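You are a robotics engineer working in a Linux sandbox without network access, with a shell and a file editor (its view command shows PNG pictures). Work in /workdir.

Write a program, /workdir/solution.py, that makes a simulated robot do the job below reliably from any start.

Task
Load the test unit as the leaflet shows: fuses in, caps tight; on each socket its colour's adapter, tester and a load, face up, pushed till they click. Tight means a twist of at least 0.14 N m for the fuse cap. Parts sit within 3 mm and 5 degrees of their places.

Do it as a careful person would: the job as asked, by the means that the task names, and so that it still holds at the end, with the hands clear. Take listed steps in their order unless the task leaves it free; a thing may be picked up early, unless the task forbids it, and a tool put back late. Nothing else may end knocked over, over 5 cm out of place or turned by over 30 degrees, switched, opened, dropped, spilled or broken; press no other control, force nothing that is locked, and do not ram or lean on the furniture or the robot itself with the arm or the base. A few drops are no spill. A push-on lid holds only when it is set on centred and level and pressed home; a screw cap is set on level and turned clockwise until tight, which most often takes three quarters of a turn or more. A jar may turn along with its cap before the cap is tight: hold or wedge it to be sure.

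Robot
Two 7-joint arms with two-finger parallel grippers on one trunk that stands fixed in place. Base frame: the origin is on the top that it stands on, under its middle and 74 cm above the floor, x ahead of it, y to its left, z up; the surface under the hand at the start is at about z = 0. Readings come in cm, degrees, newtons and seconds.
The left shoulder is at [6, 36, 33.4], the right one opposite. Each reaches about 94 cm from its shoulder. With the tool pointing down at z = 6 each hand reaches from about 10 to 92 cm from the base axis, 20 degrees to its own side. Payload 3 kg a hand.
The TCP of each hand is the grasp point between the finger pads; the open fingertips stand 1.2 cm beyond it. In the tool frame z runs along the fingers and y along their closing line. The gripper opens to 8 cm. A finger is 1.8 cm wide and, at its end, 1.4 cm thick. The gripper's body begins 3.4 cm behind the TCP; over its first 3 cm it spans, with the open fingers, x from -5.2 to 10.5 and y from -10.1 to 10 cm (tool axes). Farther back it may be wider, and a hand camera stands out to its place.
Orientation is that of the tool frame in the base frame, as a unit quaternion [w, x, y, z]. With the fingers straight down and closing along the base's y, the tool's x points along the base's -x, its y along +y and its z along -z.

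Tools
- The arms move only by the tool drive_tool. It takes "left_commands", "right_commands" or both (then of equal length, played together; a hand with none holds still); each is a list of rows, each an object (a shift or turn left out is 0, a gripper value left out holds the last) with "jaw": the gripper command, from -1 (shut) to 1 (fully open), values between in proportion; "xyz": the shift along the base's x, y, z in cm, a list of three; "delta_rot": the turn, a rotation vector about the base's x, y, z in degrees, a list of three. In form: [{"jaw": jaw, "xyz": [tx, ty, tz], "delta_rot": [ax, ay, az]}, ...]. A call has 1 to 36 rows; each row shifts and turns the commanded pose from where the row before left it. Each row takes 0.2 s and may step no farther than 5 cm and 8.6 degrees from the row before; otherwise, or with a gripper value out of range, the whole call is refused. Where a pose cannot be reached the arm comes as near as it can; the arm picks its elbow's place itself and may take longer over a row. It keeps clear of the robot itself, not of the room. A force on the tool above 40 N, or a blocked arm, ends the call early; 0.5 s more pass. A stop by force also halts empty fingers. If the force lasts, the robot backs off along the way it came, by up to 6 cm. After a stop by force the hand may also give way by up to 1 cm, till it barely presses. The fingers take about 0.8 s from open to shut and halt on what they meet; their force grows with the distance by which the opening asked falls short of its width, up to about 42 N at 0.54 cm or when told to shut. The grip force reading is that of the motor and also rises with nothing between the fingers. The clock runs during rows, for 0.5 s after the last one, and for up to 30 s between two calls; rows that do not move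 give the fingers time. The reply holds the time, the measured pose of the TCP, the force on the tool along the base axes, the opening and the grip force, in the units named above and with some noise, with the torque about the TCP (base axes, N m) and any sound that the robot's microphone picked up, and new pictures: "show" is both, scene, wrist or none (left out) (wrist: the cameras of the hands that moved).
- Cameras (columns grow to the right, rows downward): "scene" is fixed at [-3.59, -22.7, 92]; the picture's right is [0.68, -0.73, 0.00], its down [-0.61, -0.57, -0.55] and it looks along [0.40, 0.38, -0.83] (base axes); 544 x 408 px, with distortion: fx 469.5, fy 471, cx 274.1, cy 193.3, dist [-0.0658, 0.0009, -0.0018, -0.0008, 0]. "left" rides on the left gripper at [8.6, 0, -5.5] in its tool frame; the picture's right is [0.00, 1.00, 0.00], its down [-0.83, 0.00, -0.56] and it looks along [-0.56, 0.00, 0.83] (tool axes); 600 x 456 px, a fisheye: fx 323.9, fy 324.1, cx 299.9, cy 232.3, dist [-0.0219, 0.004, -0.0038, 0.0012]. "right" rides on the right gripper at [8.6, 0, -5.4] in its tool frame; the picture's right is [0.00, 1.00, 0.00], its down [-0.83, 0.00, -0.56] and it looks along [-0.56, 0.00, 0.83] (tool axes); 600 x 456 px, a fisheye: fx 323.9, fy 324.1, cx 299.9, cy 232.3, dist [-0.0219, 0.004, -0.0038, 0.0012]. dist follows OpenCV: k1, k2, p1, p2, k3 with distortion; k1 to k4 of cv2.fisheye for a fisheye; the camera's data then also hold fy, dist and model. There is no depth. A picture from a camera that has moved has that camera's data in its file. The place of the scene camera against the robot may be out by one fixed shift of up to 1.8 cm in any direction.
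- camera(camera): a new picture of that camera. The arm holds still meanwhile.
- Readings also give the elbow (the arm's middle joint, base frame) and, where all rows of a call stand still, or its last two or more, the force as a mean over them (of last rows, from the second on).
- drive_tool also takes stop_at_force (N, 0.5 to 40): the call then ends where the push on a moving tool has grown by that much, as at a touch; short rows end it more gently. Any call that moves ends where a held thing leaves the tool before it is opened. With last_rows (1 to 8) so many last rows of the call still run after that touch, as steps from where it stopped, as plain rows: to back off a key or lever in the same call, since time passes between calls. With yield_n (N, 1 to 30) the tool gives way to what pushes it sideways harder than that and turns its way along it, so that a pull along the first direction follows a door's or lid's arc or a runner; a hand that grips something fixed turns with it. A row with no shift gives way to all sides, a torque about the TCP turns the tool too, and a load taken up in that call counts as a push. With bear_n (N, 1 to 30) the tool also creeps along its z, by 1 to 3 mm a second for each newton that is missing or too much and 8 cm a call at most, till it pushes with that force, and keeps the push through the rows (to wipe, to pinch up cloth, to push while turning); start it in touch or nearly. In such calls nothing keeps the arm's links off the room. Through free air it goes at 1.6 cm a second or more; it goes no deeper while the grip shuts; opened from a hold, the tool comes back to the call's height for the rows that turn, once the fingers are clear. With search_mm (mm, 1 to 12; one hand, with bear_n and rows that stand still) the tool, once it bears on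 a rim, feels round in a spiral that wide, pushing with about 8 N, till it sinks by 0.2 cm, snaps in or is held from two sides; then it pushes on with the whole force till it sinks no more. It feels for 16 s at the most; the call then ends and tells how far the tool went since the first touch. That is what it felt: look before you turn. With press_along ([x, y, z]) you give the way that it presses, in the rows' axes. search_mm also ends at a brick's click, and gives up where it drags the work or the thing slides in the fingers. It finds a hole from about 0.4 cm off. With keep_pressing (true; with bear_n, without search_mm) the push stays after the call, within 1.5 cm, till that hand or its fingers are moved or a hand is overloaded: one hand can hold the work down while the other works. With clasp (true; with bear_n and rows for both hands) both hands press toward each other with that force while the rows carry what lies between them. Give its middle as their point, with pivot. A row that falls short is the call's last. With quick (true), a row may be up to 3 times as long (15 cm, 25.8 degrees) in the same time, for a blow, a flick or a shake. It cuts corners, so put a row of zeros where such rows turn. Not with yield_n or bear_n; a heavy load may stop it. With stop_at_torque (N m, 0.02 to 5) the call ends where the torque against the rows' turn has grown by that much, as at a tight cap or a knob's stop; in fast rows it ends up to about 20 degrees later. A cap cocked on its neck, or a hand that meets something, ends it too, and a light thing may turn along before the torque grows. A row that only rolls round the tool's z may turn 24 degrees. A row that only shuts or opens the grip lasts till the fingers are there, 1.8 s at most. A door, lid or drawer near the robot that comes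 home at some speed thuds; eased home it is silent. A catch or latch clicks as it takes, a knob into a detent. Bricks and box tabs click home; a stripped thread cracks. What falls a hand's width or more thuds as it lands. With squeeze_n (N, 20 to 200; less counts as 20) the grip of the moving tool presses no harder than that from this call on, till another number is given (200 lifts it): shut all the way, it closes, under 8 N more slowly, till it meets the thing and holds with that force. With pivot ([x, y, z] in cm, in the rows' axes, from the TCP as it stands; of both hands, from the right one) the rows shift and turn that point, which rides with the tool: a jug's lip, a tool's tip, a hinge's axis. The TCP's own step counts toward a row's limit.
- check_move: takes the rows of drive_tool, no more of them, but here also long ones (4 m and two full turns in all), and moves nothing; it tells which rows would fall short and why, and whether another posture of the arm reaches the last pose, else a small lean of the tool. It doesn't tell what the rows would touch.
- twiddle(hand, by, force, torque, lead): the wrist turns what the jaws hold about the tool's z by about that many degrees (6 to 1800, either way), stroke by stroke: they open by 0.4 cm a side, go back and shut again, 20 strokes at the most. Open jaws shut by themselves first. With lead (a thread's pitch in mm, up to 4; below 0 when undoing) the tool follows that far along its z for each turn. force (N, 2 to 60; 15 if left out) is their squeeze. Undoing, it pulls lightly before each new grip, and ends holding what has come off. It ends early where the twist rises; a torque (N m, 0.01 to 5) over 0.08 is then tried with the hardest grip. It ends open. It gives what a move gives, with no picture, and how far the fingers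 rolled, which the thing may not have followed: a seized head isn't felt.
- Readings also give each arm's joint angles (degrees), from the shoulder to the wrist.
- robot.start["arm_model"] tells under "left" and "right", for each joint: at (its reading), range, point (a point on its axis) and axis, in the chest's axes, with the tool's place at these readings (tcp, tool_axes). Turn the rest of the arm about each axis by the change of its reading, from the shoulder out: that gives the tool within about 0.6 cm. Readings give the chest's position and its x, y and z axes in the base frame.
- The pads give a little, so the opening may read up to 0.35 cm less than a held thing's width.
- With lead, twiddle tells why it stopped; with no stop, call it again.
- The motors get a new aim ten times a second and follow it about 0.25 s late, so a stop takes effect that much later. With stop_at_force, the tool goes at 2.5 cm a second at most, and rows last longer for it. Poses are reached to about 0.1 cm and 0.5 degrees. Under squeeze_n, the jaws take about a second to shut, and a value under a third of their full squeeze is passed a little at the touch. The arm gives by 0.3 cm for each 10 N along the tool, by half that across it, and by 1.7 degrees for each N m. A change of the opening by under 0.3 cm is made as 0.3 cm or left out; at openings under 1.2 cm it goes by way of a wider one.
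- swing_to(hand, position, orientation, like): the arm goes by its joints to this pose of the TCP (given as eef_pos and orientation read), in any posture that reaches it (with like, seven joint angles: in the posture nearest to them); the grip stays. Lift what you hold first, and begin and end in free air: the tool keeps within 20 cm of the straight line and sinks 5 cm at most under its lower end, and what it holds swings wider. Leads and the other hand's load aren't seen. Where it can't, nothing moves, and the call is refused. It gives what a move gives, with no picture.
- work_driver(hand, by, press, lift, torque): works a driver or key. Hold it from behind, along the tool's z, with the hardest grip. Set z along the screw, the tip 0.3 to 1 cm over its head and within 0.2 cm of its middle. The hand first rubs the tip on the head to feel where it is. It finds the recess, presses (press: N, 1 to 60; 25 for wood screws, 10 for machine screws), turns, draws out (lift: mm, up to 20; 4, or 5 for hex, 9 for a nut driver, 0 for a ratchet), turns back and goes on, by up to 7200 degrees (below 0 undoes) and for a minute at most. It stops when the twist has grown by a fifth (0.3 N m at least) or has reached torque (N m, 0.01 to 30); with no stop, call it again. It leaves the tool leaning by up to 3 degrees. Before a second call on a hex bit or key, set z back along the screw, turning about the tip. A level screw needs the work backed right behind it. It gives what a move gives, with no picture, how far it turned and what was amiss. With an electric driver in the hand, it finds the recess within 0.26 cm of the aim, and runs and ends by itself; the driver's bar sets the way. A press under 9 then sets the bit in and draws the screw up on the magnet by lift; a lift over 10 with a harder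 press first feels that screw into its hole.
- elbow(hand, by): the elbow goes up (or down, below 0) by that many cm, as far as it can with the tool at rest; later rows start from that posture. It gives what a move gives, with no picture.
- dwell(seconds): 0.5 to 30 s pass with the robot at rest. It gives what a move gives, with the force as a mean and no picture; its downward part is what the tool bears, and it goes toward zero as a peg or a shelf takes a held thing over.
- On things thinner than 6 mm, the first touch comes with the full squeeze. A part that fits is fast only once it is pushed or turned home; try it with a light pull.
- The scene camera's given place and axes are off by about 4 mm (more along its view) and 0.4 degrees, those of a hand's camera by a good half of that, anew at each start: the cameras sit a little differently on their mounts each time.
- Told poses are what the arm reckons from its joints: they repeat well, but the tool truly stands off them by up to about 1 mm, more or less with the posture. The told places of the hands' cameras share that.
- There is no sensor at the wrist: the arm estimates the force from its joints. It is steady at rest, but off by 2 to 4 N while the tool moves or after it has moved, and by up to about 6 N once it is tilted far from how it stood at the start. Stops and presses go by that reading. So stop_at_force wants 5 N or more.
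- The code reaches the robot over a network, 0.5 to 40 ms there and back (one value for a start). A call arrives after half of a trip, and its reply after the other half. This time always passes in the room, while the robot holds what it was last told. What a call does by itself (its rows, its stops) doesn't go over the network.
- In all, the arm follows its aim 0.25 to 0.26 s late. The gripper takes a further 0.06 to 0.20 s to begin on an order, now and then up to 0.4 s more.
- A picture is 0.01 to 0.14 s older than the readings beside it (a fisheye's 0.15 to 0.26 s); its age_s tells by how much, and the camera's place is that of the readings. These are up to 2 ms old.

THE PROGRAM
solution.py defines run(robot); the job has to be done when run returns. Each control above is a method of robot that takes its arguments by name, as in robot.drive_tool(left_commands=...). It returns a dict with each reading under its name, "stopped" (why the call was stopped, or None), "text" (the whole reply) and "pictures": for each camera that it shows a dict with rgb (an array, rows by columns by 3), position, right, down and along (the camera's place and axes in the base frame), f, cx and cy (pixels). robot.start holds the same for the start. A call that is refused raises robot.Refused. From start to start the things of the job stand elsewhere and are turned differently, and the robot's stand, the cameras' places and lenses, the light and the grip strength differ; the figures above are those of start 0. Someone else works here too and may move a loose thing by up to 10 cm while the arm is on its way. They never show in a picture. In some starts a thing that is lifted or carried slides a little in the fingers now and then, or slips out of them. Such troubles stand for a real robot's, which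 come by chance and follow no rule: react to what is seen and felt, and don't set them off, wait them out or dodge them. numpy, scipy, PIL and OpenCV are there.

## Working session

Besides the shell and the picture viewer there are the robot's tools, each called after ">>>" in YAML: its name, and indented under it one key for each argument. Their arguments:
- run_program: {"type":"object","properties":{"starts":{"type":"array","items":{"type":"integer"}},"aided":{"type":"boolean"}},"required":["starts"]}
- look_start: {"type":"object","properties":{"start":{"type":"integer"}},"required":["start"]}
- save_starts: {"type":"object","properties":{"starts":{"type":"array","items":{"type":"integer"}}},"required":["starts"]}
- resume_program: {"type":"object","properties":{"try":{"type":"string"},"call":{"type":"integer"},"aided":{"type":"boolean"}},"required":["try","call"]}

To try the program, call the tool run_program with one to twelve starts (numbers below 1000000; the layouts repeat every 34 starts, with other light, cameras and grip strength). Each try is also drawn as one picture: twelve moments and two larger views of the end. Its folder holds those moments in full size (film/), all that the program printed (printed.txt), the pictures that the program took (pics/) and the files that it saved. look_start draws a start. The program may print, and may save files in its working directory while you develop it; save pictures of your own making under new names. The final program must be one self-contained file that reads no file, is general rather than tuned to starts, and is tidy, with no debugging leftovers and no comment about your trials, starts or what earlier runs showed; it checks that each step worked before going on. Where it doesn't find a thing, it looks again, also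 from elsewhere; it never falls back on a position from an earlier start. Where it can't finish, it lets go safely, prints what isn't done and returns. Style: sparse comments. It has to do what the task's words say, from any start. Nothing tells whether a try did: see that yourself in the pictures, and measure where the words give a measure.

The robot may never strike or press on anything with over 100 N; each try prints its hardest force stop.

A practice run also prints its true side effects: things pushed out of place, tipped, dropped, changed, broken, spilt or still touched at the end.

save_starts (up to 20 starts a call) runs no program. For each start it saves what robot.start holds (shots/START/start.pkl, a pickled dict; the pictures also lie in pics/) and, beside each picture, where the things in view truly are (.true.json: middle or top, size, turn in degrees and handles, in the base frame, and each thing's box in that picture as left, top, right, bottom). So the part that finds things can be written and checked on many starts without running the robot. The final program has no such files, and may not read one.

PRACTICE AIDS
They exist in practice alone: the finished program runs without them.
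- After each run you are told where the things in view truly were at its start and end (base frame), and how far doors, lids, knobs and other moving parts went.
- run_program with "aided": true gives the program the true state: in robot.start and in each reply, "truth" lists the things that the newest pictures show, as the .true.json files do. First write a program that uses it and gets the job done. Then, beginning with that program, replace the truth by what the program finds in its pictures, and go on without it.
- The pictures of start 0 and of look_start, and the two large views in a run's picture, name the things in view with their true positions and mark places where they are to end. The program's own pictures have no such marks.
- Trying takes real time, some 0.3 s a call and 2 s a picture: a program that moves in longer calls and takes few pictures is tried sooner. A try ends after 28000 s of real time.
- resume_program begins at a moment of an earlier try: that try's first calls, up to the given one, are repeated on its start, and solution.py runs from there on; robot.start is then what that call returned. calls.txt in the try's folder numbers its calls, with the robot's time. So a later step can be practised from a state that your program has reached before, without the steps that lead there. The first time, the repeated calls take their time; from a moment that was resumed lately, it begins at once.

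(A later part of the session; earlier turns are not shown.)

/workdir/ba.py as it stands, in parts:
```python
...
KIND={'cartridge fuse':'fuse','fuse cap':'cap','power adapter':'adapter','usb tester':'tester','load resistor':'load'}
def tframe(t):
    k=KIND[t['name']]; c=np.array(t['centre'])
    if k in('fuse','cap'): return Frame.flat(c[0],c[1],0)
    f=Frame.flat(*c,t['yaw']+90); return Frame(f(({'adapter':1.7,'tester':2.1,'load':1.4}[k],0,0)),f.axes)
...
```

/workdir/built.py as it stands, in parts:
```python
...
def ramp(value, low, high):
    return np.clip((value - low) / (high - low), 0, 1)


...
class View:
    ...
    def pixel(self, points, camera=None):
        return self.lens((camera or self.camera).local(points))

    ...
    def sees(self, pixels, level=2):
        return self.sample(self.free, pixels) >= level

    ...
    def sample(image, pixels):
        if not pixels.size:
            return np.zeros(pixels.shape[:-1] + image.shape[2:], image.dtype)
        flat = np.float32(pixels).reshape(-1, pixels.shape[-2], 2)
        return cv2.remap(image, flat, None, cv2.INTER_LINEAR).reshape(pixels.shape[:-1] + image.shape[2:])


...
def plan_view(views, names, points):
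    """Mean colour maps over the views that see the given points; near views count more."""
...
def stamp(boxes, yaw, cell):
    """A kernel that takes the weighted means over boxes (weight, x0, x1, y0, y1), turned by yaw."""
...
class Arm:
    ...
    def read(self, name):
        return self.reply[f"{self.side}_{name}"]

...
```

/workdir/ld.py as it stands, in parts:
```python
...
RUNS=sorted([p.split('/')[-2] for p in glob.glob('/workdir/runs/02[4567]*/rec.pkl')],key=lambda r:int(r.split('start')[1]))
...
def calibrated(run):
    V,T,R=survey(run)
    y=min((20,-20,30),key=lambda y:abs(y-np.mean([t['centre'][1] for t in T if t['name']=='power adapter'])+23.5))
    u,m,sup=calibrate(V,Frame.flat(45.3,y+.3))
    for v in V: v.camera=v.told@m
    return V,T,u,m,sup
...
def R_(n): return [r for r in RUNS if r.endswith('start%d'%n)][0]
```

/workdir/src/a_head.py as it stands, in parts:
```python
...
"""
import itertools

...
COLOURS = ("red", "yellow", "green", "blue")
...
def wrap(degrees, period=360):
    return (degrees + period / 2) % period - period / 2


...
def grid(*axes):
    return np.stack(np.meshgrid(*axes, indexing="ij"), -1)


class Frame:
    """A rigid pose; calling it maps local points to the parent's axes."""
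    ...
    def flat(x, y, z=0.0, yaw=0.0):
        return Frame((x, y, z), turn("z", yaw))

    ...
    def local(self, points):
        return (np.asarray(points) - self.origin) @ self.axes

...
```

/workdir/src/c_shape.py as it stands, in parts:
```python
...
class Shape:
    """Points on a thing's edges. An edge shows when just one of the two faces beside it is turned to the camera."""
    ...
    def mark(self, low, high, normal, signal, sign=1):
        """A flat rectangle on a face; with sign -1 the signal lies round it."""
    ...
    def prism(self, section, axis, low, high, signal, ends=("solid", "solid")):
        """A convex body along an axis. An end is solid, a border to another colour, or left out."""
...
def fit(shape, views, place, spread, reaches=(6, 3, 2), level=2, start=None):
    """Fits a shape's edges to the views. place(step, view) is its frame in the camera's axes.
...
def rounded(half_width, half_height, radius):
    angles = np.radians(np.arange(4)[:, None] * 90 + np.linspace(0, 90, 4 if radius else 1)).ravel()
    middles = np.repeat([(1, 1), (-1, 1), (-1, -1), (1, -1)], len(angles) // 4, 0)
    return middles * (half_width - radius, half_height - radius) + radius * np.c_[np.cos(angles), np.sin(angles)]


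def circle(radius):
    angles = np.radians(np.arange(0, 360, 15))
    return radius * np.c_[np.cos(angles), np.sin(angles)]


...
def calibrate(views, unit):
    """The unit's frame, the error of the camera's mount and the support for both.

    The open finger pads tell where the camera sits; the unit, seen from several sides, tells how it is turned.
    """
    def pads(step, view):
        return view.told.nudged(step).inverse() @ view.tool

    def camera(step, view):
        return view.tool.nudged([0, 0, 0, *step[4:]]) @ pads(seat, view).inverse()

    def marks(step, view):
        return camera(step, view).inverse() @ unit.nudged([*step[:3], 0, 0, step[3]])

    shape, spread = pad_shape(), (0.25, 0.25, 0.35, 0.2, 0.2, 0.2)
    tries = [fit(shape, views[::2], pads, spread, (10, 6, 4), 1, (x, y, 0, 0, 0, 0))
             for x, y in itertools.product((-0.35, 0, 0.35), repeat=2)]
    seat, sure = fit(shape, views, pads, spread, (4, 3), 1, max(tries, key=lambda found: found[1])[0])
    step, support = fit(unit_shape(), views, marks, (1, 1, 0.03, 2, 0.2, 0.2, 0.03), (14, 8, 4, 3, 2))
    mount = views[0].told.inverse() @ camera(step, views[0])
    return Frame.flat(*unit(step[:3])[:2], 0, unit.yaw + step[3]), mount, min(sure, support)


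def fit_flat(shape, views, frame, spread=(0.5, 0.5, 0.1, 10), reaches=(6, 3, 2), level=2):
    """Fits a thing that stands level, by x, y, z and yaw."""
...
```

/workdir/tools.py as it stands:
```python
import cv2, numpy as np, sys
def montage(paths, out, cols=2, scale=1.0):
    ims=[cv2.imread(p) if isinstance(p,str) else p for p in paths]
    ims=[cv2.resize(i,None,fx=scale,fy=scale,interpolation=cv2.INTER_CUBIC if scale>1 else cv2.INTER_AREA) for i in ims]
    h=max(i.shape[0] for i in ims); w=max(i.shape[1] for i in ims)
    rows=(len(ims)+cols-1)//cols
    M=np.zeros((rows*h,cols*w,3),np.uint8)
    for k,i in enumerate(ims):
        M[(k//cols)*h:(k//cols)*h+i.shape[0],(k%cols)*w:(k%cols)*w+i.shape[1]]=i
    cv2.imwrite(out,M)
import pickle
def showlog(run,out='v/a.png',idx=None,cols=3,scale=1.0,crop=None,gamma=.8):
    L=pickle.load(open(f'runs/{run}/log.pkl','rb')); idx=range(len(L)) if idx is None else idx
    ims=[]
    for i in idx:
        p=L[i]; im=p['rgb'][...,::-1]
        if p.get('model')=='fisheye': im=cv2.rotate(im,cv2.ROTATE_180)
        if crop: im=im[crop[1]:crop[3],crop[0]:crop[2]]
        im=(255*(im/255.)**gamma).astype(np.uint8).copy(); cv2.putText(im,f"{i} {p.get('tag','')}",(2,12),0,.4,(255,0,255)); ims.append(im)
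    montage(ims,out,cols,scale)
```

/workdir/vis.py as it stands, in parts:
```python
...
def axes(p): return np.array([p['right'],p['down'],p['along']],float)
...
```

View /workdir/v/a.png

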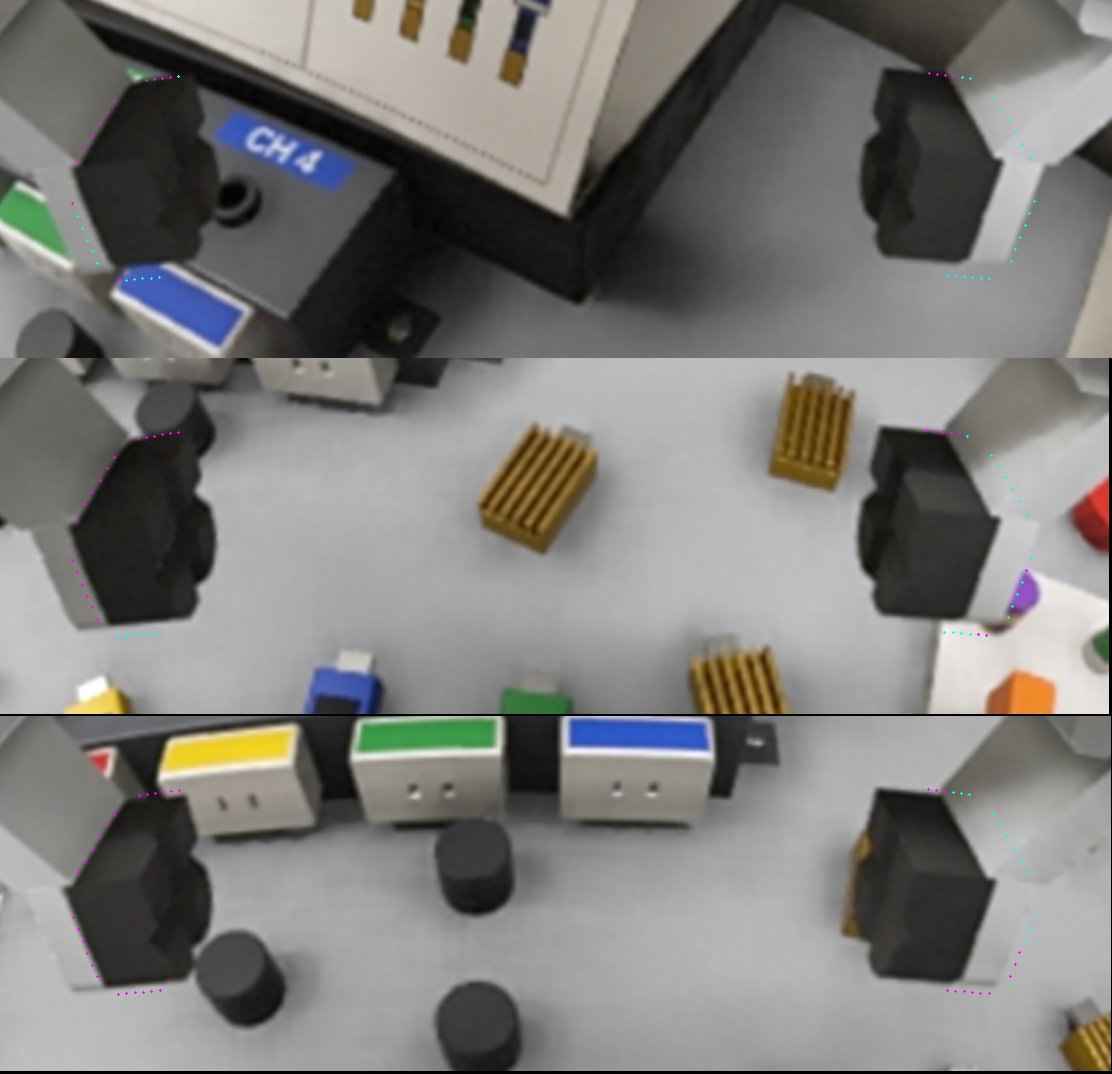

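```bash
cd /workdir && python3 - <<'E'
s=open('src/c_shape.py').read()
s=s.replace("""    tries = [fit(shape, views[::2], pads, spread, (10, 6, 4), 1, (x, y, 0, 0, 0, 0))
             for x, y in itertools.product((-0.35, 0, 0.35), repeat=2)]""","""    tries = [fit(shape, views[::3], pads, spread, (10, 6, 4), 1, np.r_[offset * (0.4, 0.4, 0.7), 0, 0, 0])
             for offset in grid(*[(-1, 0, 1)] * 3).reshape(-1, 3)]""")
open('src/c_shape.py','w').write(s)
E
cat > src/d_parts.py <<'E'
# Plugs lie along x with the origin in the front face; fuses and caps stand along z on their origin.
# size: the body as low and high corner. nose: the plug's length. grip: the TCP in the part's axes.
Kind = collections.namedtuple("Kind", "size nose grip squeeze")
KINDS = {
    "fuse": Kind(((-0.5, -0.5, 0), (0.5, 0.5, 3.8)), 0, (0, 0, 3.4), 20),
    "cap": Kind(((-1.4, -1.4, 0), (1.4, 1.4, 2.8)), 0, (0, 0, 2.4), 42),
    "adapter": Kind(((-5.0, -2.2, -1.4), (0, 2.2, 1.4)), 1.6, (-3.3, 0, 0.5), 200),
    "tester": Kind(((-5.5, -1.2, -0.8), (0, 1.2, 0.8)), 1.2, (-3.5, 0, 0.6), 200),
    "load": Kind(((-4.0, -1.4, -1.0), (0, 1.4, 1.0)), 1.2, (-2.4, 0, 0.5), 200),
}


@functools.cache
def part_shape(kind, colour):
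    shape, rear = Shape(), (-1, 0, 0)
    if kind == "fuse":
        return shape.prism(circle(0.48), 2, 0, 3.75, "any")
    if kind == "cap":
        return shape.prism(circle(1.41), 2, 0, 2.7, "dark")
    if kind == "adapter":
        section = rounded(2.155, 1.385, 0.42)
        shape.prism(section, 0, -3.73, 0, colour, ("border", "solid"))
        shape.prism(section, 0, -4.93, -3.73, "any", ("solid", None))
        return shape.mark((-4.93, -0.64, -0.16), (-4.93, 0.64, 0.25), rear, "dark")
    if kind == "tester":
        shape.prism(rounded(1.166, 0.765, 0.16), 0, -5.5, 0, colour)
        shape.mark((-4.34, -0.83, 0.765), (-0.96, 0.83, 0.765), (0, 0, 1), colour, -1)
        return shape.mark((-5.5, -0.63, -0.18), (-5.5, 0.63, 0.23), rear, colour, -1)
    return shape.prism(rounded(1.384, 0.975, 0), 0, -4.07, 0, "gold")


class Part:
    def __init__(self, kind, colour, frame, score=0.0):
        self.kind, self.colour, self.frame, self.score = kind, colour, frame, score
        self.size, self.nose, self.grip, self.squeeze = KINDS[kind]
        self.shape = part_shape(kind, colour)

    @property
    def middle(self):
        return self.frame(np.mean(self.size, 0))

    def __str__(self):
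        return f"{self.colour or ''} {self.kind}".strip()


def rim(x0, x1, half, gap, width, weight):
    """Stamp boxes round a rectangle."""
    far = gap + width
    return [(weight / 4, x0, x1, half + gap, half + far), (weight / 4, x0, x1, -half - far, -half - gap),
            (weight / 4, x1 + gap, x1 + far, -half, half), (weight / 4, x0 - far, x0 - gap, -half, half)]


# Seen from above: the heights that are looked at, and the stamp that the part's colour has to fill.
TOPS = {
    "fuse": ((0.5, 1.2, 2.6, 3.4), [(1, -0.25, 0.25, -0.25, 0.25)] + rim(-0.8, 0.8, 0.8, 0.2, 0.5, -1.2)),
    "cap": ((0.6, 2.6), [(1, -0.9, 0.9, -0.9, 0.9)] + rim(-1.0, 1.0, 1.0, 0.9, 0.6, -1.2)),
    "adapter": ((2.9,), [(1, -3.5, -0.2, -1.9, 1.9)] + rim(-3.7, 0, 2.2, 0.4, 0.8, -1.6)),
    "tester": ((1.6,), [(0.3, -0.8, -0.1, -1, 1), (0.3, -5.4, -4.5, -1, 1), (0.2, -5, -0.5, 0.85, 1.15),
                        (0.2, -5, -0.5, -1.15, -0.85), (-1, -3.9, -1.4, -0.5, 0.5)] + rim(-5.5, 0, 1.2, 0.5, 0.8, -1.2)),
    "load": ((1.6,), [(1, -3.8, -0.2, -1.2, 1.2)] + rim(-4, 0, 1.4, 0.4, 0.8, -1.6)),
}


def find_parts(views, kind, colour, low, high, count):
    """The likeliest parts of a kind between two corners of the table, best first."""
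    cell, (heights, boxes) = 0.25, TOPS[kind]
    xs, ys = (np.arange(a, b, cell) for a, b in zip(low, high))
    name = colour or {"fuse": "speck", "cap": "dark", "load": "gold"}[kind]
    layer = np.min([plan_view(views, [name], grid(xs, ys, [z])[:, :, 0])[0] for z in heights], 0)
    yaws = np.arange(0, 360, 10) if KINDS[kind].nose else [0]
    middle = np.mean(KINDS[kind].size, 0)
    boxes = [(weight, x0 - middle[0], x1 - middle[0], y0, y1) for weight, x0, x1, y0, y1 in boxes]
    scores = np.array([cv2.filter2D(layer, -1, stamp(boxes, yaw, cell)) for yaw in yaws])
    best = scores.max(0)
    peaks = np.argwhere((best == ndimage.maximum_filter(best, 9)) & (best > 0.15))
    found = []
    for i, j in sorted(peaks, key=lambda peak: -best[tuple(peak)])[:count + 3]:
        near = sorted(views, key=lambda view: np.linalg.norm(view.camera.origin[:2] - (xs[i], ys[j])))[:5]
        tries = []
        for flip in (0, 180) if KINDS[kind].nose else (0,):
            frame = Frame.flat(xs[i], ys[j], 0, yaws[scores[:, i, j].argmax()] + flip)
            frame = frame @ Frame((-middle[0], 0, -KINDS[kind].size[0][2]))
            tries.append(fit_flat(part_shape(kind, colour), near, frame, (0.4, 0.4, 0.1, 8), (4, 3, 2)))
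        frame, support = max(tries, key=lambda found: found[1])
        found.append(Part(kind, colour, frame, best[i, j] * support))
        found[-1].raw = (best[i, j], [t[1] for t in tries])
    return sorted(found, key=lambda part: -part.score)


E
sed -i 's/^import itertools$/import collections\nimport functools\nimport itertools/' src/a_head.py
cat > t6.py <<'E'
from ld import *
from ba import KIND,tframe
runs=[R_(int(a)) for a in sys.argv[1:]] or RUNS
for r in runs:
    V,T,u,m,s=calibrated(r); t0=time.time(); lo,hi=u.origin[:2]+(-42,-45),u.origin[:2]+(22,45); out=[]
    for kind,col,n in [('fuse',None,4),('cap',None,4),('load',None,4)]+[(k,c,1) for k in('adapter','tester') for c in COLOURS]:
        F=find_parts(V,kind,col,lo,hi,n); TT=[tframe(t) for t in T if KIND[t['name']]==kind]; o=[]
        for i,p in enumerate(F):
            e=min([(np.linalg.norm((f.origin-p.frame.origin)[:2]),abs(wrap(f.yaw-p.frame.yaw)) if p.nose else 0) for f in TT])
            ok=e[0]<.6 and e[1]<6
            if i==n-1: o.append('%.2f'%p.score)
            if i==n: o.append('/%.2f'%p.score)
            if (i<n and not ok and (len(TT)==4 or e[0]<7)) or (i>=n and ok and n>1): o.append('[!%d %s %.1f %.0f %.2f %s]'%(i,u.local(p.middle)[:2].round(),*e,p.raw[0],np.round(p.raw[1],2)))
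        if len(F)<n: o.append('MISSING')
        out.append(kind[0]+(col or ' ')[0]+''.join(o))
    print(r[4:],'%.2f'%s,' '.join(out),'%.0fs'%(time.time()-t0),flush=True)
E
python3 t6.py 0 1 2 3 4 5 23
```

```text
start0 0.68 f 0.28[!3 [-10.  18.] 9.8 0 0.56 [0.5]]/0.28 c 0.14/0.13[!6 [-2. -0.] 0.6 0 0.57 [0.21]] l [!0 [-6. -8.] 4.0 180 0.89 [0.83 0.83]][!2 [-14. -10.] 4.1 180 0.87 [0.81 0.81]]0.70/0.20 ar0.59/0.42 ay0.65/0.44 ag0.40/0.26 ab0.46[!0 [-17.  27.] 6.9 0 0.61 [0.75 0.38]]/0.31 tr0.66/0.07 ty0.57/0.06 tg0.41/0.04 tb0.58/0.03 4s
start1 0.69 f 0.34[!3 [-30.  36.] 24.2 0 0.65 [0.52]]/0.27 c 0.40/0.25 l [!0 [-10. -32.] 3.9 180 0.84 [0.94 0.94]]0.65/0.24 ar0.50/0.33 ay0.62/0.46 ag0.38/0.27 ab0.40[!0 [-17.  27.] 6.3 5 0.48 [0.83 0.38]]/0.17 tr0.61/0.05 ty0.66/0.05 tg0.37/0.04 tb0.57/0.05 4s
start2 0.66 f 0.36[!3 [-31.  37.] 37.1 0 0.58 [0.62]]/0.32 c 0.64/0.21 l [!0 [ -3. -28.] 6.3 153 0.79 [0.98 0.98]][!1 [-12. -33.] 3.9 180 0.82 [0.91 0.91]][!2 [-22. -13.] 3.9 180 0.81 [0.89 0.89]]0.66/0.20 ar0.57/0.35 ay0.68/0.48 ag0.47/0.33 ab0.42/0.30 tr0.66/0.08 ty0.54/0.06 tg0.50/0.05 tb0.61/0.05 4s
start3 0.72 f 0.43/0.25 c 0.24/0.18 l [!0 [ -3. -11.] 3.9 180 0.87 [0.9 0.9]]0.59/0.18 ar0.57/0.40 ay0.71/0.50 ag0.38/0.27 ab0.51[!0 [-17.  27.] 6.5 8 0.65 [0.78 0.43]]/0.37 tr0.58/0.07 ty0.62/0.05 tg0.52/0.05 tb0.60/0.05 4s
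start4 0.60 f 0.28[!3 [-23. -39.] 5.2 0 0.53 [0.52]]/0.26 c 0.41/0.19 l [!1 [  2. -22.] 3.9 179 0.88 [0.73 0.72]]0.56[!3 [-16. -12.] 3.8 179 0.87 [0.65 0.65]]/0.14 ar0.41/0.25 ay0.50/0.32 ag0.32/0.22 ab0.42[!0 [-19.  27.] 6.9 4 0.61 [0.68 0.38]]/0.29 tr0.44/0.08 ty0.45/0.06 tg0.28/0.06 tb0.48/0.06 4s
start5 0.59 f 0.34[!3 [-31.  37.] 36.0 0 0.60 [0.57]]/0.29 c 0.61/0.15 l [!1 [-28. -19.] 4.1 179 0.88 [0.71 0.7 ]]0.39[!3 [ -5. -33.] 4.0 180 0.47 [0.84 0.84]]/0.14 ar0.48/0.29 ay0.54/0.37 ag0.34/0.22 ab0.38[!0 [-17.  27.] 6.7 3 0.57 [0.67 0.37]]/0.28 tr0.61/0.06 ty0.45/0.05 tg0.41/0.05 tb0.51/0.05 4s
start23 0.56 f [!2 [-31.  37.] 32.3 0 0.57 [0.56]]0.29[!3 [  9. -40.] 46.3 0 0.49 [0.59]]/0.29 c 0.53/0.25 l [!0 [-31. -12.] 3.8 179 0.76 [0.9 0.9]]0.65[!3 [-10. -31.] 3.8 180 0.77 [0.84 0.84]]/0.28 ar0.57/0.43 ay0.59/0.42 ag0.45/0.30 ab0.36/0.27 tr0.52/0.08 ty0.65/0.07 tg0.49/0.06 tb0.58[!0 [-14. -17.] 6.9 2 0.81 [0.72 0.63]]/0.04 5s
```

```bash
cd /workdir && cat >> ld.py <<'E'
def ortho(V,lo,hi,z,cell=.1):
    P=grid(np.arange(lo[0],hi[0],cell),np.arange(lo[1],hi[1],cell),[z])[:,:,0]; tot=0; W=1e-3
    for v in V:
        px=v.pixel(P); w=v.sees(px)*(900/((P-v.camera.origin)**2).sum(-1))**3; tot=tot+v.sample(v.rgb,px)*w[...,None]; W=W+w
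    return np.uint8(np.clip(tot/W[...,None]*1.2,0,255))[::-1,::-1,::-1].copy()
def draw(im,p,hi,cell=.1,col=(255,0,255),txt=''):
    (x0,y0,_),(x1,y1,_)=p.size; Q=p.frame([(x0,y0,0),(x1,y0,0),(x1+p.nose,0,0),(x1,y1,0),(x0,y1,0)])[:,:2]
    q=np.int32((np.array(hi)-Q)[:,::-1]/cell); cv2.polylines(im,[q],True,col,1); cv2.putText(im,txt,tuple(q.max(0).tolist()),0,.4,col)
E
cat > t7.py <<'E'
from ld import *
ims=[]
for n in (0,23):
    V,T,u,m,s=calibrated(R_(n)); lo,hi=u.origin[:2]+(-42,-45),u.origin[:2]+(22,45)
    im=ortho(V,lo,hi,2.0)
    for kind,col,n in [('fuse',None,4),('cap',None,4)]:
        for i,p in enumerate(find_parts(V,kind,col,lo,hi,n)): draw(im,p,hi,col=(255,0,255) if i<n else (255,255,0),txt='%s %.2f %.2f'%(kind[0],p.raw[0],p.raw[1][0]))
    ims.append(im)
    P=lambda z:grid(np.arange(lo[0],hi[0],.1),np.arange(lo[1],hi[1],.1),[z])[:,:,0]
    a=np.min([plan_view(V,['speck'],P(z))[0] for z in TOPS['fuse'][0]],0); b=np.min([plan_view(V,['dark'],P(z))[0] for z in TOPS['cap'][0]],0)
    ims.append(np.uint8(255*np.dstack([b,a,a]))[::-1,::-1])
montage(ims,'v/a.png',2)
E
python3 t7.py
```

```text
(no output)
```

View /workdir/v/a.png

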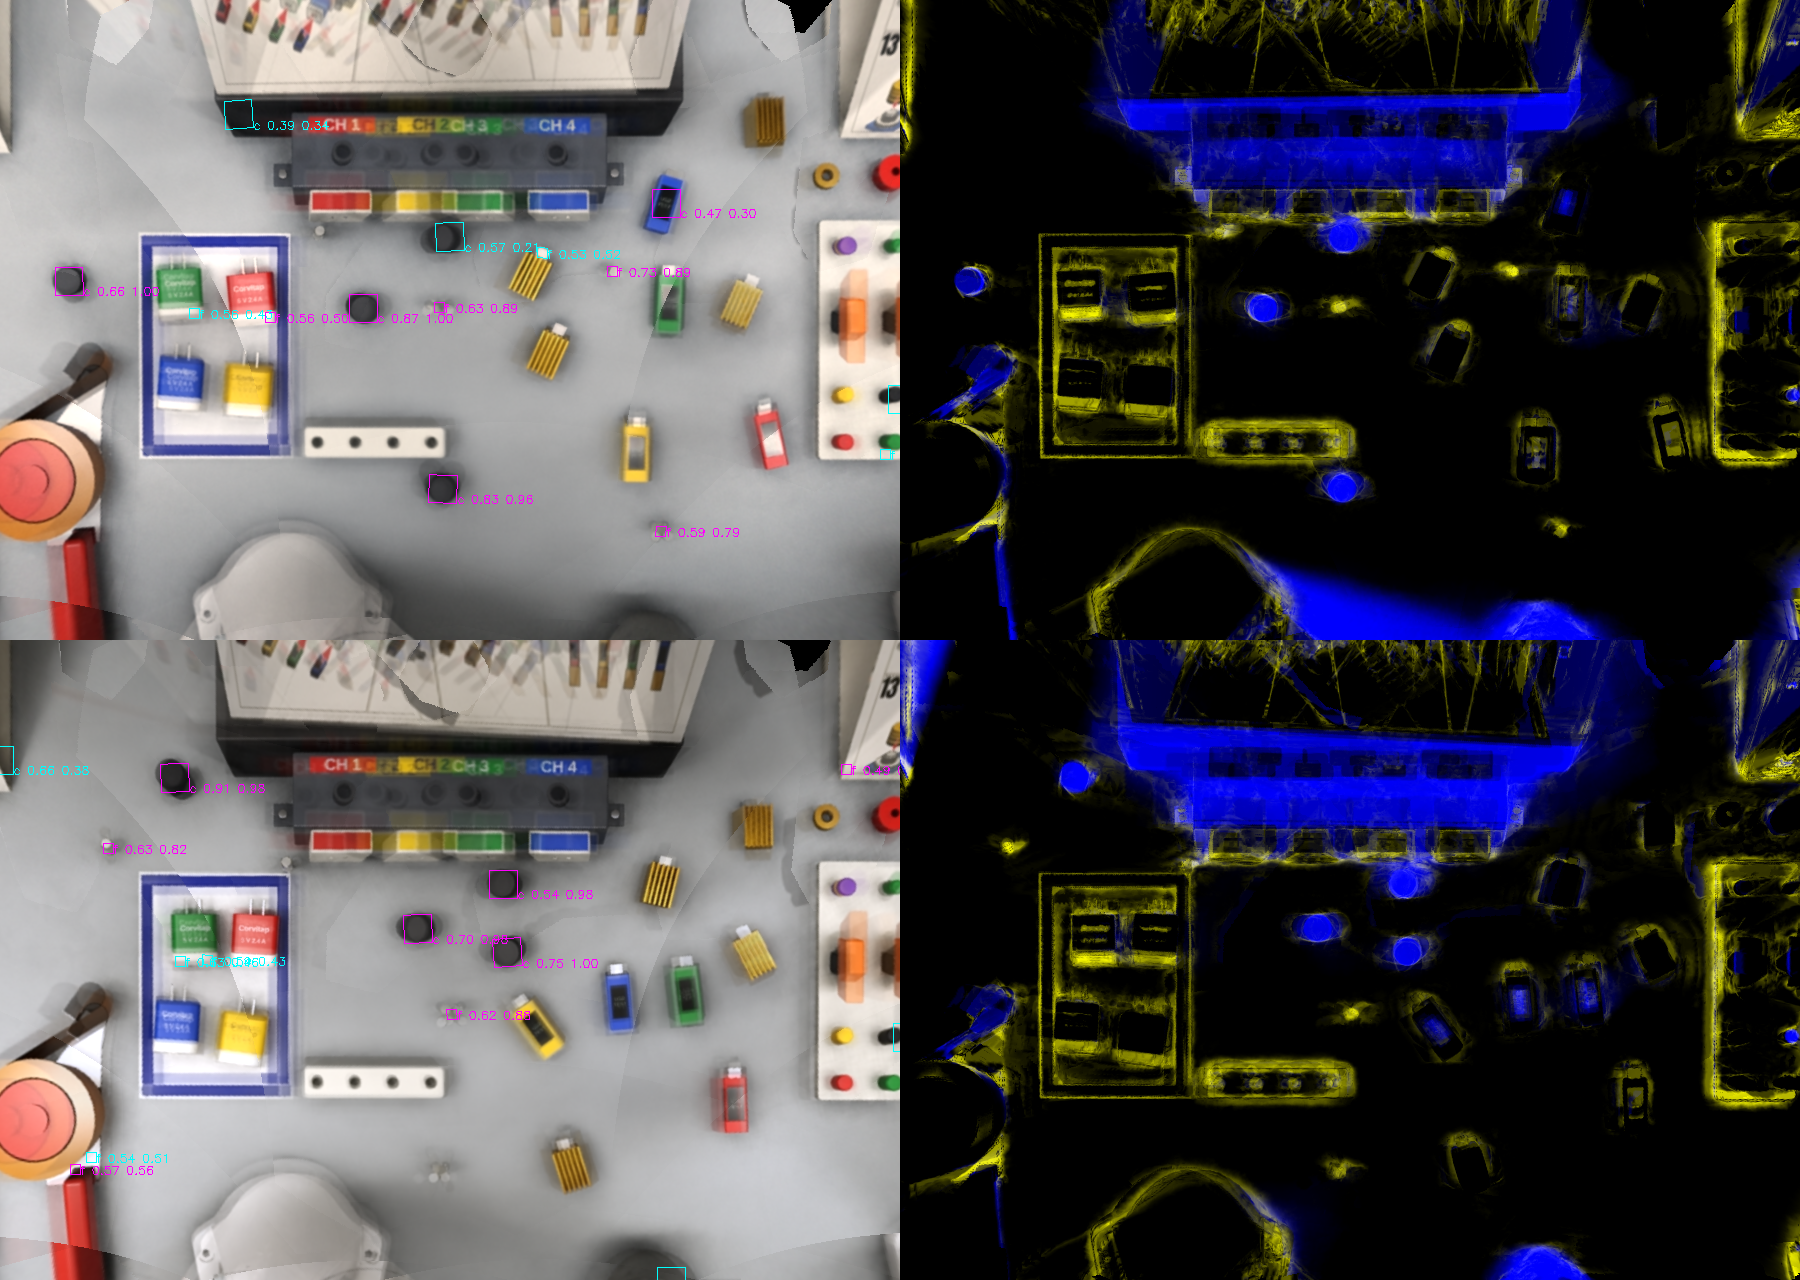

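```bash
cd /workdir && python3 - <<'E'
s=open('src/d_parts.py').read()
i=s.index("# Seen from above")
s=s[:i]+'''# Seen from above: the heights that are looked at, and the stamp that the part's colour has to fill.
TOPS = {
    "fuse": ((0.5, 1.2, 2.6, 3.4), [(1, -0.25, 0.25, -0.25, 0.25)] + rim(-0.8, 0.8, 0.8, 0.2, 0.5, -0.9)),
    "cap": ((0.6, 2.6), [(1, -1.0, 1.0, -1.0, 1.0)] + rim(-1.0, 1.0, 1.0, 0.5, 0.5, -0.9)),
    "adapter": ((2.9,), [(1, -3.5, -0.2, -1.9, 1.9)] + rim(-3.7, 0, 2.2, 0.4, 0.8, -1.6)),
    "tester": ((1.6,), [(0.3, -0.8, -0.1, -1, 1), (0.3, -5.4, -4.5, -1, 1), (0.2, -5, -0.5, 0.85, 1.15),
                        (0.2, -5, -0.5, -1.15, -0.85), (-1, -3.9, -1.4, -0.5, 0.5)] + rim(-5.5, 0, 1.2, 0.5, 0.8, -1.2)),
    "load": ((1.6,), [(1, -3.8, -0.2, -1.2, 1.2)] + rim(-4, 0, 1.4, 0.4, 0.8, -1.6)),
}


def shows_plug(views, frame):
    """How well the tip of a USB plug shows in front of a part."""
    tip = Shape().mark((0.5, -0.6, 0.22), (1.2, 0.6, 0.22), (0, 0, 1), "any")
    tip.samples, tip.signless = (column[tip.samples[:, 0, 0] > 0.55] for column in (tip.samples, tip.signless))
    return fit_flat(tip, views, frame, (0.1, 0.05, 0.05, 1), (2, 2))[1]


def find_parts(views, kind, colour, low, high):
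    """The parts of a kind between two corners of the table, likeliest first."""
    cell, (heights, boxes), (size, nose, *_) = 0.25, TOPS[kind], KINDS[kind]
    xs, ys = (np.arange(a, b, cell) for a, b in zip(low, high))
    name = colour or {"fuse": "speck", "cap": "dark", "load": "gold"}[kind]
    layer = np.min([plan_view(views, [name], grid(xs, ys, [z])[:, :, 0])[0] for z in heights], 0)
    yaws, back = np.arange(0, 360, 10) if nose else [0], np.mean(size, 0)[0]
    boxes = [(weight, x0 - back, x1 - back, y0, y1) for weight, x0, x1, y0, y1 in boxes]
    scores = np.array([cv2.filter2D(layer, -1, stamp(boxes, yaw, cell)) for yaw in yaws])
    best = scores.max(0)
    peaks = np.argwhere((best == ndimage.maximum_filter(best, 7)) & (best > 0.15))
    found = []
    for i, j in sorted(peaks, key=lambda peak: -best[tuple(peak)])[:{"fuse": 70, "cap": 16, "load": 8}.get(kind, 4)]:
        near = sorted(views, key=lambda view: np.linalg.norm(view.camera.origin[:2] - (xs[i], ys[j])))[:5]
        tries = []
        for flip in (0, 180) if nose else (0,):
            frame = Frame.flat(xs[i], ys[j], 0, yaws[scores[:, i, j].argmax()] + flip) @ Frame((-back, 0, -size[0][2]))
            frame, support = fit_flat(part_shape(kind, colour), near, frame, (0.5, 0.5, 0.1, 8), (7, 4, 3, 2))
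            tries.append((frame, support, shows_plug(near, frame) if kind in ("tester", "load") else 0))
        frame, support, _ = max(tries, key=lambda found: found[1] + found[2])
        found.append(Part(kind, colour, frame, support * ramp(best[i, j], 0, 0.3)))
        found[-1].raw = (best[i, j], [t[1:] for t in tries])
    parts = []
    for part in sorted(found, key=lambda part: -part.score):
        if all(np.linalg.norm(part.middle - other.middle) > 1.8 * size[1][1] for other in parts):
            parts.append(part)
    return parts


'''
open('src/d_parts.py','w').write(s)
E
cat > t6.py <<'E'
from ld import *
from ba import KIND,tframe
runs=[R_(int(a)) for a in sys.argv[1:]] or RUNS
for r in runs:
    V,T,u,m,s=calibrated(r); t0=time.time(); lo,hi=u.origin[:2]+(-42,-45),u.origin[:2]+(22,45); out=[]; AP=[]
    for kind,col,n in [('fuse',None,4),('cap',None,4),('load',None,4)]+[(k,c,1) for k in('adapter','tester') for c in COLOURS]:
        F=find_parts(V,kind,col,lo,hi); TT=[tframe(t) for t in T if KIND[t['name']]==kind]; o=[]; spare=len(TT)<4 and col in(None,'blue')
        AP+=[(p.kind,p.colour,p.frame,p.score) for p in F[:n]]
        for i,p in enumerate(F[:n+2]):
            e=min([(np.linalg.norm((f.origin-p.frame.origin)[:2]),abs(wrap(f.yaw-p.frame.yaw)) if p.nose else 0) for f in TT])
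            ok=e[0]<.6 and e[1]<6
            if i<n and not ok and spare and e[0]>2.7 and not(p.nose and abs(wrap(p.frame.yaw))>60): ok=True; spare=False
            if i==n-1: o.append('%.0f'%(100*p.score))
            if i==n: o.append('/%.0f'%(100*p.score))
            if (i<n and not ok) or (i>=n and ok and n>1): o.append('[!%d %s %.1f %.0f %.2f %s]'%(i,u.local(p.middle)[:2].round(),*e,p.raw[0],np.round(p.raw[1],2).tolist()))
        if kind=='load': o.append('(%.0f)'%(100*min(abs(sum(p.raw[1][0])-sum(p.raw[1][1])) for p in F[:4])))
        if len(F)<n: o.append('MISSING')
        out.append(kind[0]+(col or ' ')[0]+''.join(o))
    pickle.dump((AP,u,m),open('det/%s.pkl'%r,'wb'))
    print(r[9:],' '.join(out),'%.0fs'%(time.time()-t0),flush=True)
E
mkdir -p det; export OMP_NUM_THREADS=1; python3 t6.py $(seq 0 16) > a.txt & python3 t6.py $(seq 17 33) > b.txt; wait; cat a.txt b.txt
```

```text
0 f 79/64 c 94/40 l 81/36(43) ar83/24 ay77/31 ag87/14 ab75/19 tr89/21 ty75/19 tg76/12 tb75/11 6s
1 f 78/59 c 70/43 l 75/45(36) ar85/26 ay74/41 ag92/13 ab83/19 tr85/17 ty86/18 tg73/14 tb79/20 7s
2 f 77/64 c 84/44 l 79/35(70) ar87/26 ay82/36 ag92/18 ab83/17 tr90/21 ty71/17 tg81/14 tb84/18 5s
3 f 76/57 c 97/41 l 72/38(66) ar85/23 ay85/33 ag84/16 ab78/24 tr83/23 ty86/17 tg73/11 tb75/18 6s
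4 f 64[!3 [ 10. -44.] 35.9 0 0.33 [[0.64, 0.0]]]/61[!4 [-25. -34.] 0.2 0 0.51 [[0.61, 0.0]]] c 79/44 l 64/34(11) ar69/23 ay70/34 ag75/13 ab68/16 tr71/22 ty72/18 tg75/19 tb77/18 8s
5 f 70[!3 [-26. -20.] 24.2 0 0.33 [[0.7, 0.0]]]/66[!4 [-5.  6.] 0.4 0 0.68 [[0.66, 0.0]]] c 84/41 l 70/27(45) ar69/20 ay65/29 ag75/16 ab68/15 tr83/18 ty72/16 tg68/12 tb69/15 8s
6 f 81/58 c 96/45 l 88/31(61) ar87/23 ay83/38 ag91/14 ab85/18 tr87/19 ty89/17 tg77/13 tb74/15 6s
7 f 72/70 c 92/47 l 81/41(49) ar81/24 ay85/37 ag86/12 ab79/19 tr89/18 ty80/14 tg72/12 tb84/15 7s
8 f 80/63 c 94/38 l 60/41(40) ar82/23 ay85/39 ag87/17 ab82/17 tr85/17 ty94/17 tg82/14 tb80/13 8s
9 f 61[!3 [ 10. -44.] 42.0 0 0.31 [[0.61, 0.0]]]/60 c 90/41 l 75/19(44) ar81/25 ay75/28 ag81/15 ab79/17 tr85/19 ty83/14 tg81/11 tb77/17 8s
10 f 79/70 c 69/33 l 75/28(42) ar80/23 ay71/33 ag76/16 ab73/17 tr83/23 ty85/20 tg75/16 tb93/16 7s
11 f 71[!3 [ 10. -45.] 40.9 0 0.33 [[0.71, 0.0]]]/62 c 84/47 l 73/30(52) ar75/25 ay83/27 ag84/16 ab81/14 tr82/19 ty85/18 tg69/12 tb71/17 7s
12 f 72/65 c 85/44 l 82/31(36) ar80/24 ay72/33 ag83/14 ab74/18 tr81/22 ty91/17 tg79/13 tb88/18 7s
13 f 62[!3 [-26. -19.] 18.7 0 0.33 [[0.62, 0.0]]]/57 c 75/40 l 72/37(75) ar71/24 ay61/26 ag79/13 ab78 tr76/19 ty82/15 tg72/18 tb72/21 7s
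14 f 71/61 c 93/44 l 59/44(40) ar85/25 ay79/37 ag91/13 ab85/20 tr68/16 ty87/17 tg88/13 tb79/15 7s
15 f 59[!3 [0. 9.] 12.1 0 0.60 [[0.59, 0.0]]]/56 c 95/45 l 83/28(55) ar77/25 ay70/32 ag83/13 ab81/18 tr86/18 ty87/16 tg80/11 tb78/14 7s
16 f 73/67 c 81/44 l 71/42(28) ar81/29 ay79/30 ag86/16 ab80/17 tr82/20 ty78/19 tg78/13 tb72/14 6s
17 f 66/55 c 43[!3 [-40.  16.] 31.2 0 0.38 [[0.43, 0.0]]]/41 l 75/25(24) ar69/24 ay63/30 ag81/12 ab69/16 tr83/19 ty72/17 tg82/16 tb75/16 8s
18 f 76[!3 [ 10. -44.] 43.3 0 0.32 [[0.76, 0.0]]]/74[!4 [-2. -2.] 0.2 0 0.42 [[0.74, 0.0]]] c 68/49 l 72/29(61) ar75/27 ay69/33 ag68/14 ab68/17 tr91/20 ty83/22 tg83/15 tb76/17 7s
19 f 58[!3 [-23. -44.] 27.7 0 0.55 [[0.58, 0.0]]]/57 c 80/45 l 57/33(27) ar79/27 ay71/25 ag69/15 ab71/18 tr74/20 ty76/17 tg68/14 tb74/14 7s
20 f 69/60 c 89/43 l 79/30(55) ar83/26 ay74/37 ag69/16 ab64/19 tr78/19 ty76/17 tg80/17 tb75/17 8s
21 f 76/60 c 91/44 l 74/32(46) ar81/28 ay74/30 ag81/11 ab79/16 tr82/24 ty71/17 tg84/14 tb76/21 8s
22 f [!2 [ 10. -43.] 47.3 0 0.34 [[0.67, 0.0]]]64/58 c 81/43 l 69/35(42) ar65/22 ay64/25 ag71/17 ab60/16 tr81/21 ty76/17 tg73/13 tb76/19 8s
23 f 80/64 c 97/40 l 80/48(39) ar83/25 ay75/40 ag79/20 ab68/16 tr87/21 ty84/23 tg82/16 tb72/14 8s
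24 f 84/63 c 92/39 l 75/36(39) ar87/25 ay80/37 ag90/14 ab80/16 tr90/21 ty90/20 tg79/14 tb95/21 8s
25 f 83/65 c 84/46 l 81/38(55) ar80/26 ay76/34 ag82/15 ab67/16 tr84/20 ty83/18 tg75/16 tb88/15 8s
26 f 72/58 c 88/42 l 75/29(46) ar77/23 ay75/32 ag81/13 ab78/19 tr85/18 ty82/13 tg84/15 tb83/20 7s
27 f 64/59 c 81/38 l 73/30(42) ar72/22 ay65/34 ag78/14 ab69/17 tr75/18 ty74/17 tg75/15 tb67/13 7s
28 f 79/70 c 92/46 l 79/34(51) ar72/26 ay77/33 ag84/17 ab85/16 tr83/20 ty78/17 tg84/11 tb82/16 7s
29 f 70/54 c 87/44 l 75/31(56) ar68/24 ay67/28 ag78/14 ab33[!0 [-18.  27.] 10.2 92 0.56 [[0.29, 0.0], [0.33, 0.0]]]/13 tr80/15 ty72/13 tg71/14 tb79/15 8s
30 f 71/59 c 92/33 l 71/43(58) ar81/22 ay75/31 ag88/15 ab75/17 tr73/16 ty79/19 tg74/15 tb69/15 8s
31 f 67/56 c 91/45 l 71/38(28) ar79/24 ay68/28 ag74/13 ab72/15 tr69/21 ty70/15 tg65/14 tb67/16 7s
32 f 72/62 c 78/41 l 65/30(43) ar68/27 ay69/33 ag81/18 ab71/15 tr77/15 ty72/17 tg68/17 tb77/16 6s
33 f [!2 [ 10. -44.] 35.0 0 0.39 [[0.63, 0.0]]]62[!3 [  9. -40.] 31.1 0 0.36 [[0.62, 0.0]]]/61 c 78/40 l 78/36(62) ar77/23 ay73/34 ag81/14 ab79/20 tr70/18 ty87/18 tg67/13 tb73/16 6s
```

```bash
cd /workdir && cat > t7.py <<'E'
from ld import *
from ba import KIND,tframe
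ims=[]
for n in (9,11,13,15,19,22,33,4,5,18):
    V,T,u,m,s=calibrated(R_(n)); AP=pickle.load(open('det/%s.pkl'%R_(n),'rb'))[0]
    for t in T:
        if KIND[t['name']]!='fuse': continue
        f=tframe(t)
        if any(k=='fuse' and np.linalg.norm(F.origin-f.origin)<.6 for k,c,F,s in AP): continue
        near=sorted(V,key=lambda v:np.linalg.norm(v.camera.origin[:2]-f.origin[:2]))
        print(n,u.local(f.origin),fit_flat(part_shape('fuse',None),near[:5],f,(.5,.5,.1,8),(3,2))[1])
        for v in near[:7]:
            p=np.int32(v.pixel(f([(0,0,1.9)]))[0]); im=np.uint8(255*np.clip(v.rgb/230,0,1)**.8*(.6+.2*v.free[...,None]))[...,::-1]
            ims.append(cv2.rotate(cv2.resize(cv2.getRectSubPix(im.copy(),(56,44),tuple(map(float,p))),None,fx=3,fy=3,interpolation=cv2.INTER_CUBIC),cv2.ROTATE_180))
montage(ims,'v/a.png',7)
E
python3 t7.py
```

```text
9 [-1.09  8.81  0.  ] 0.869742666720086
11 [-2.    6.32  0.  ] 0.7715750316010467
13 [ -1.16 -12.73   0.  ] 0.7149122856386
15 [-1.31 -3.14  0.  ] 0.728694590401343
19 [-33.62  -1.49   0.  ] 0.663265297673681
22 [-1.08  7.17  0.  ] 0.7148177578288015
33 [-2.19  4.63  0.  ] 0.860397174367837
33 [ -1.39 -10.47   0.  ] 0.7797307727330132
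4 [-24.65 -34.22   0.  ] 0.6274310831452666
5 [-4.88  5.31  0.  ] 0.5954901590508919
18 [-2.06 -2.17  0.  ] 0.7343876844667651
```

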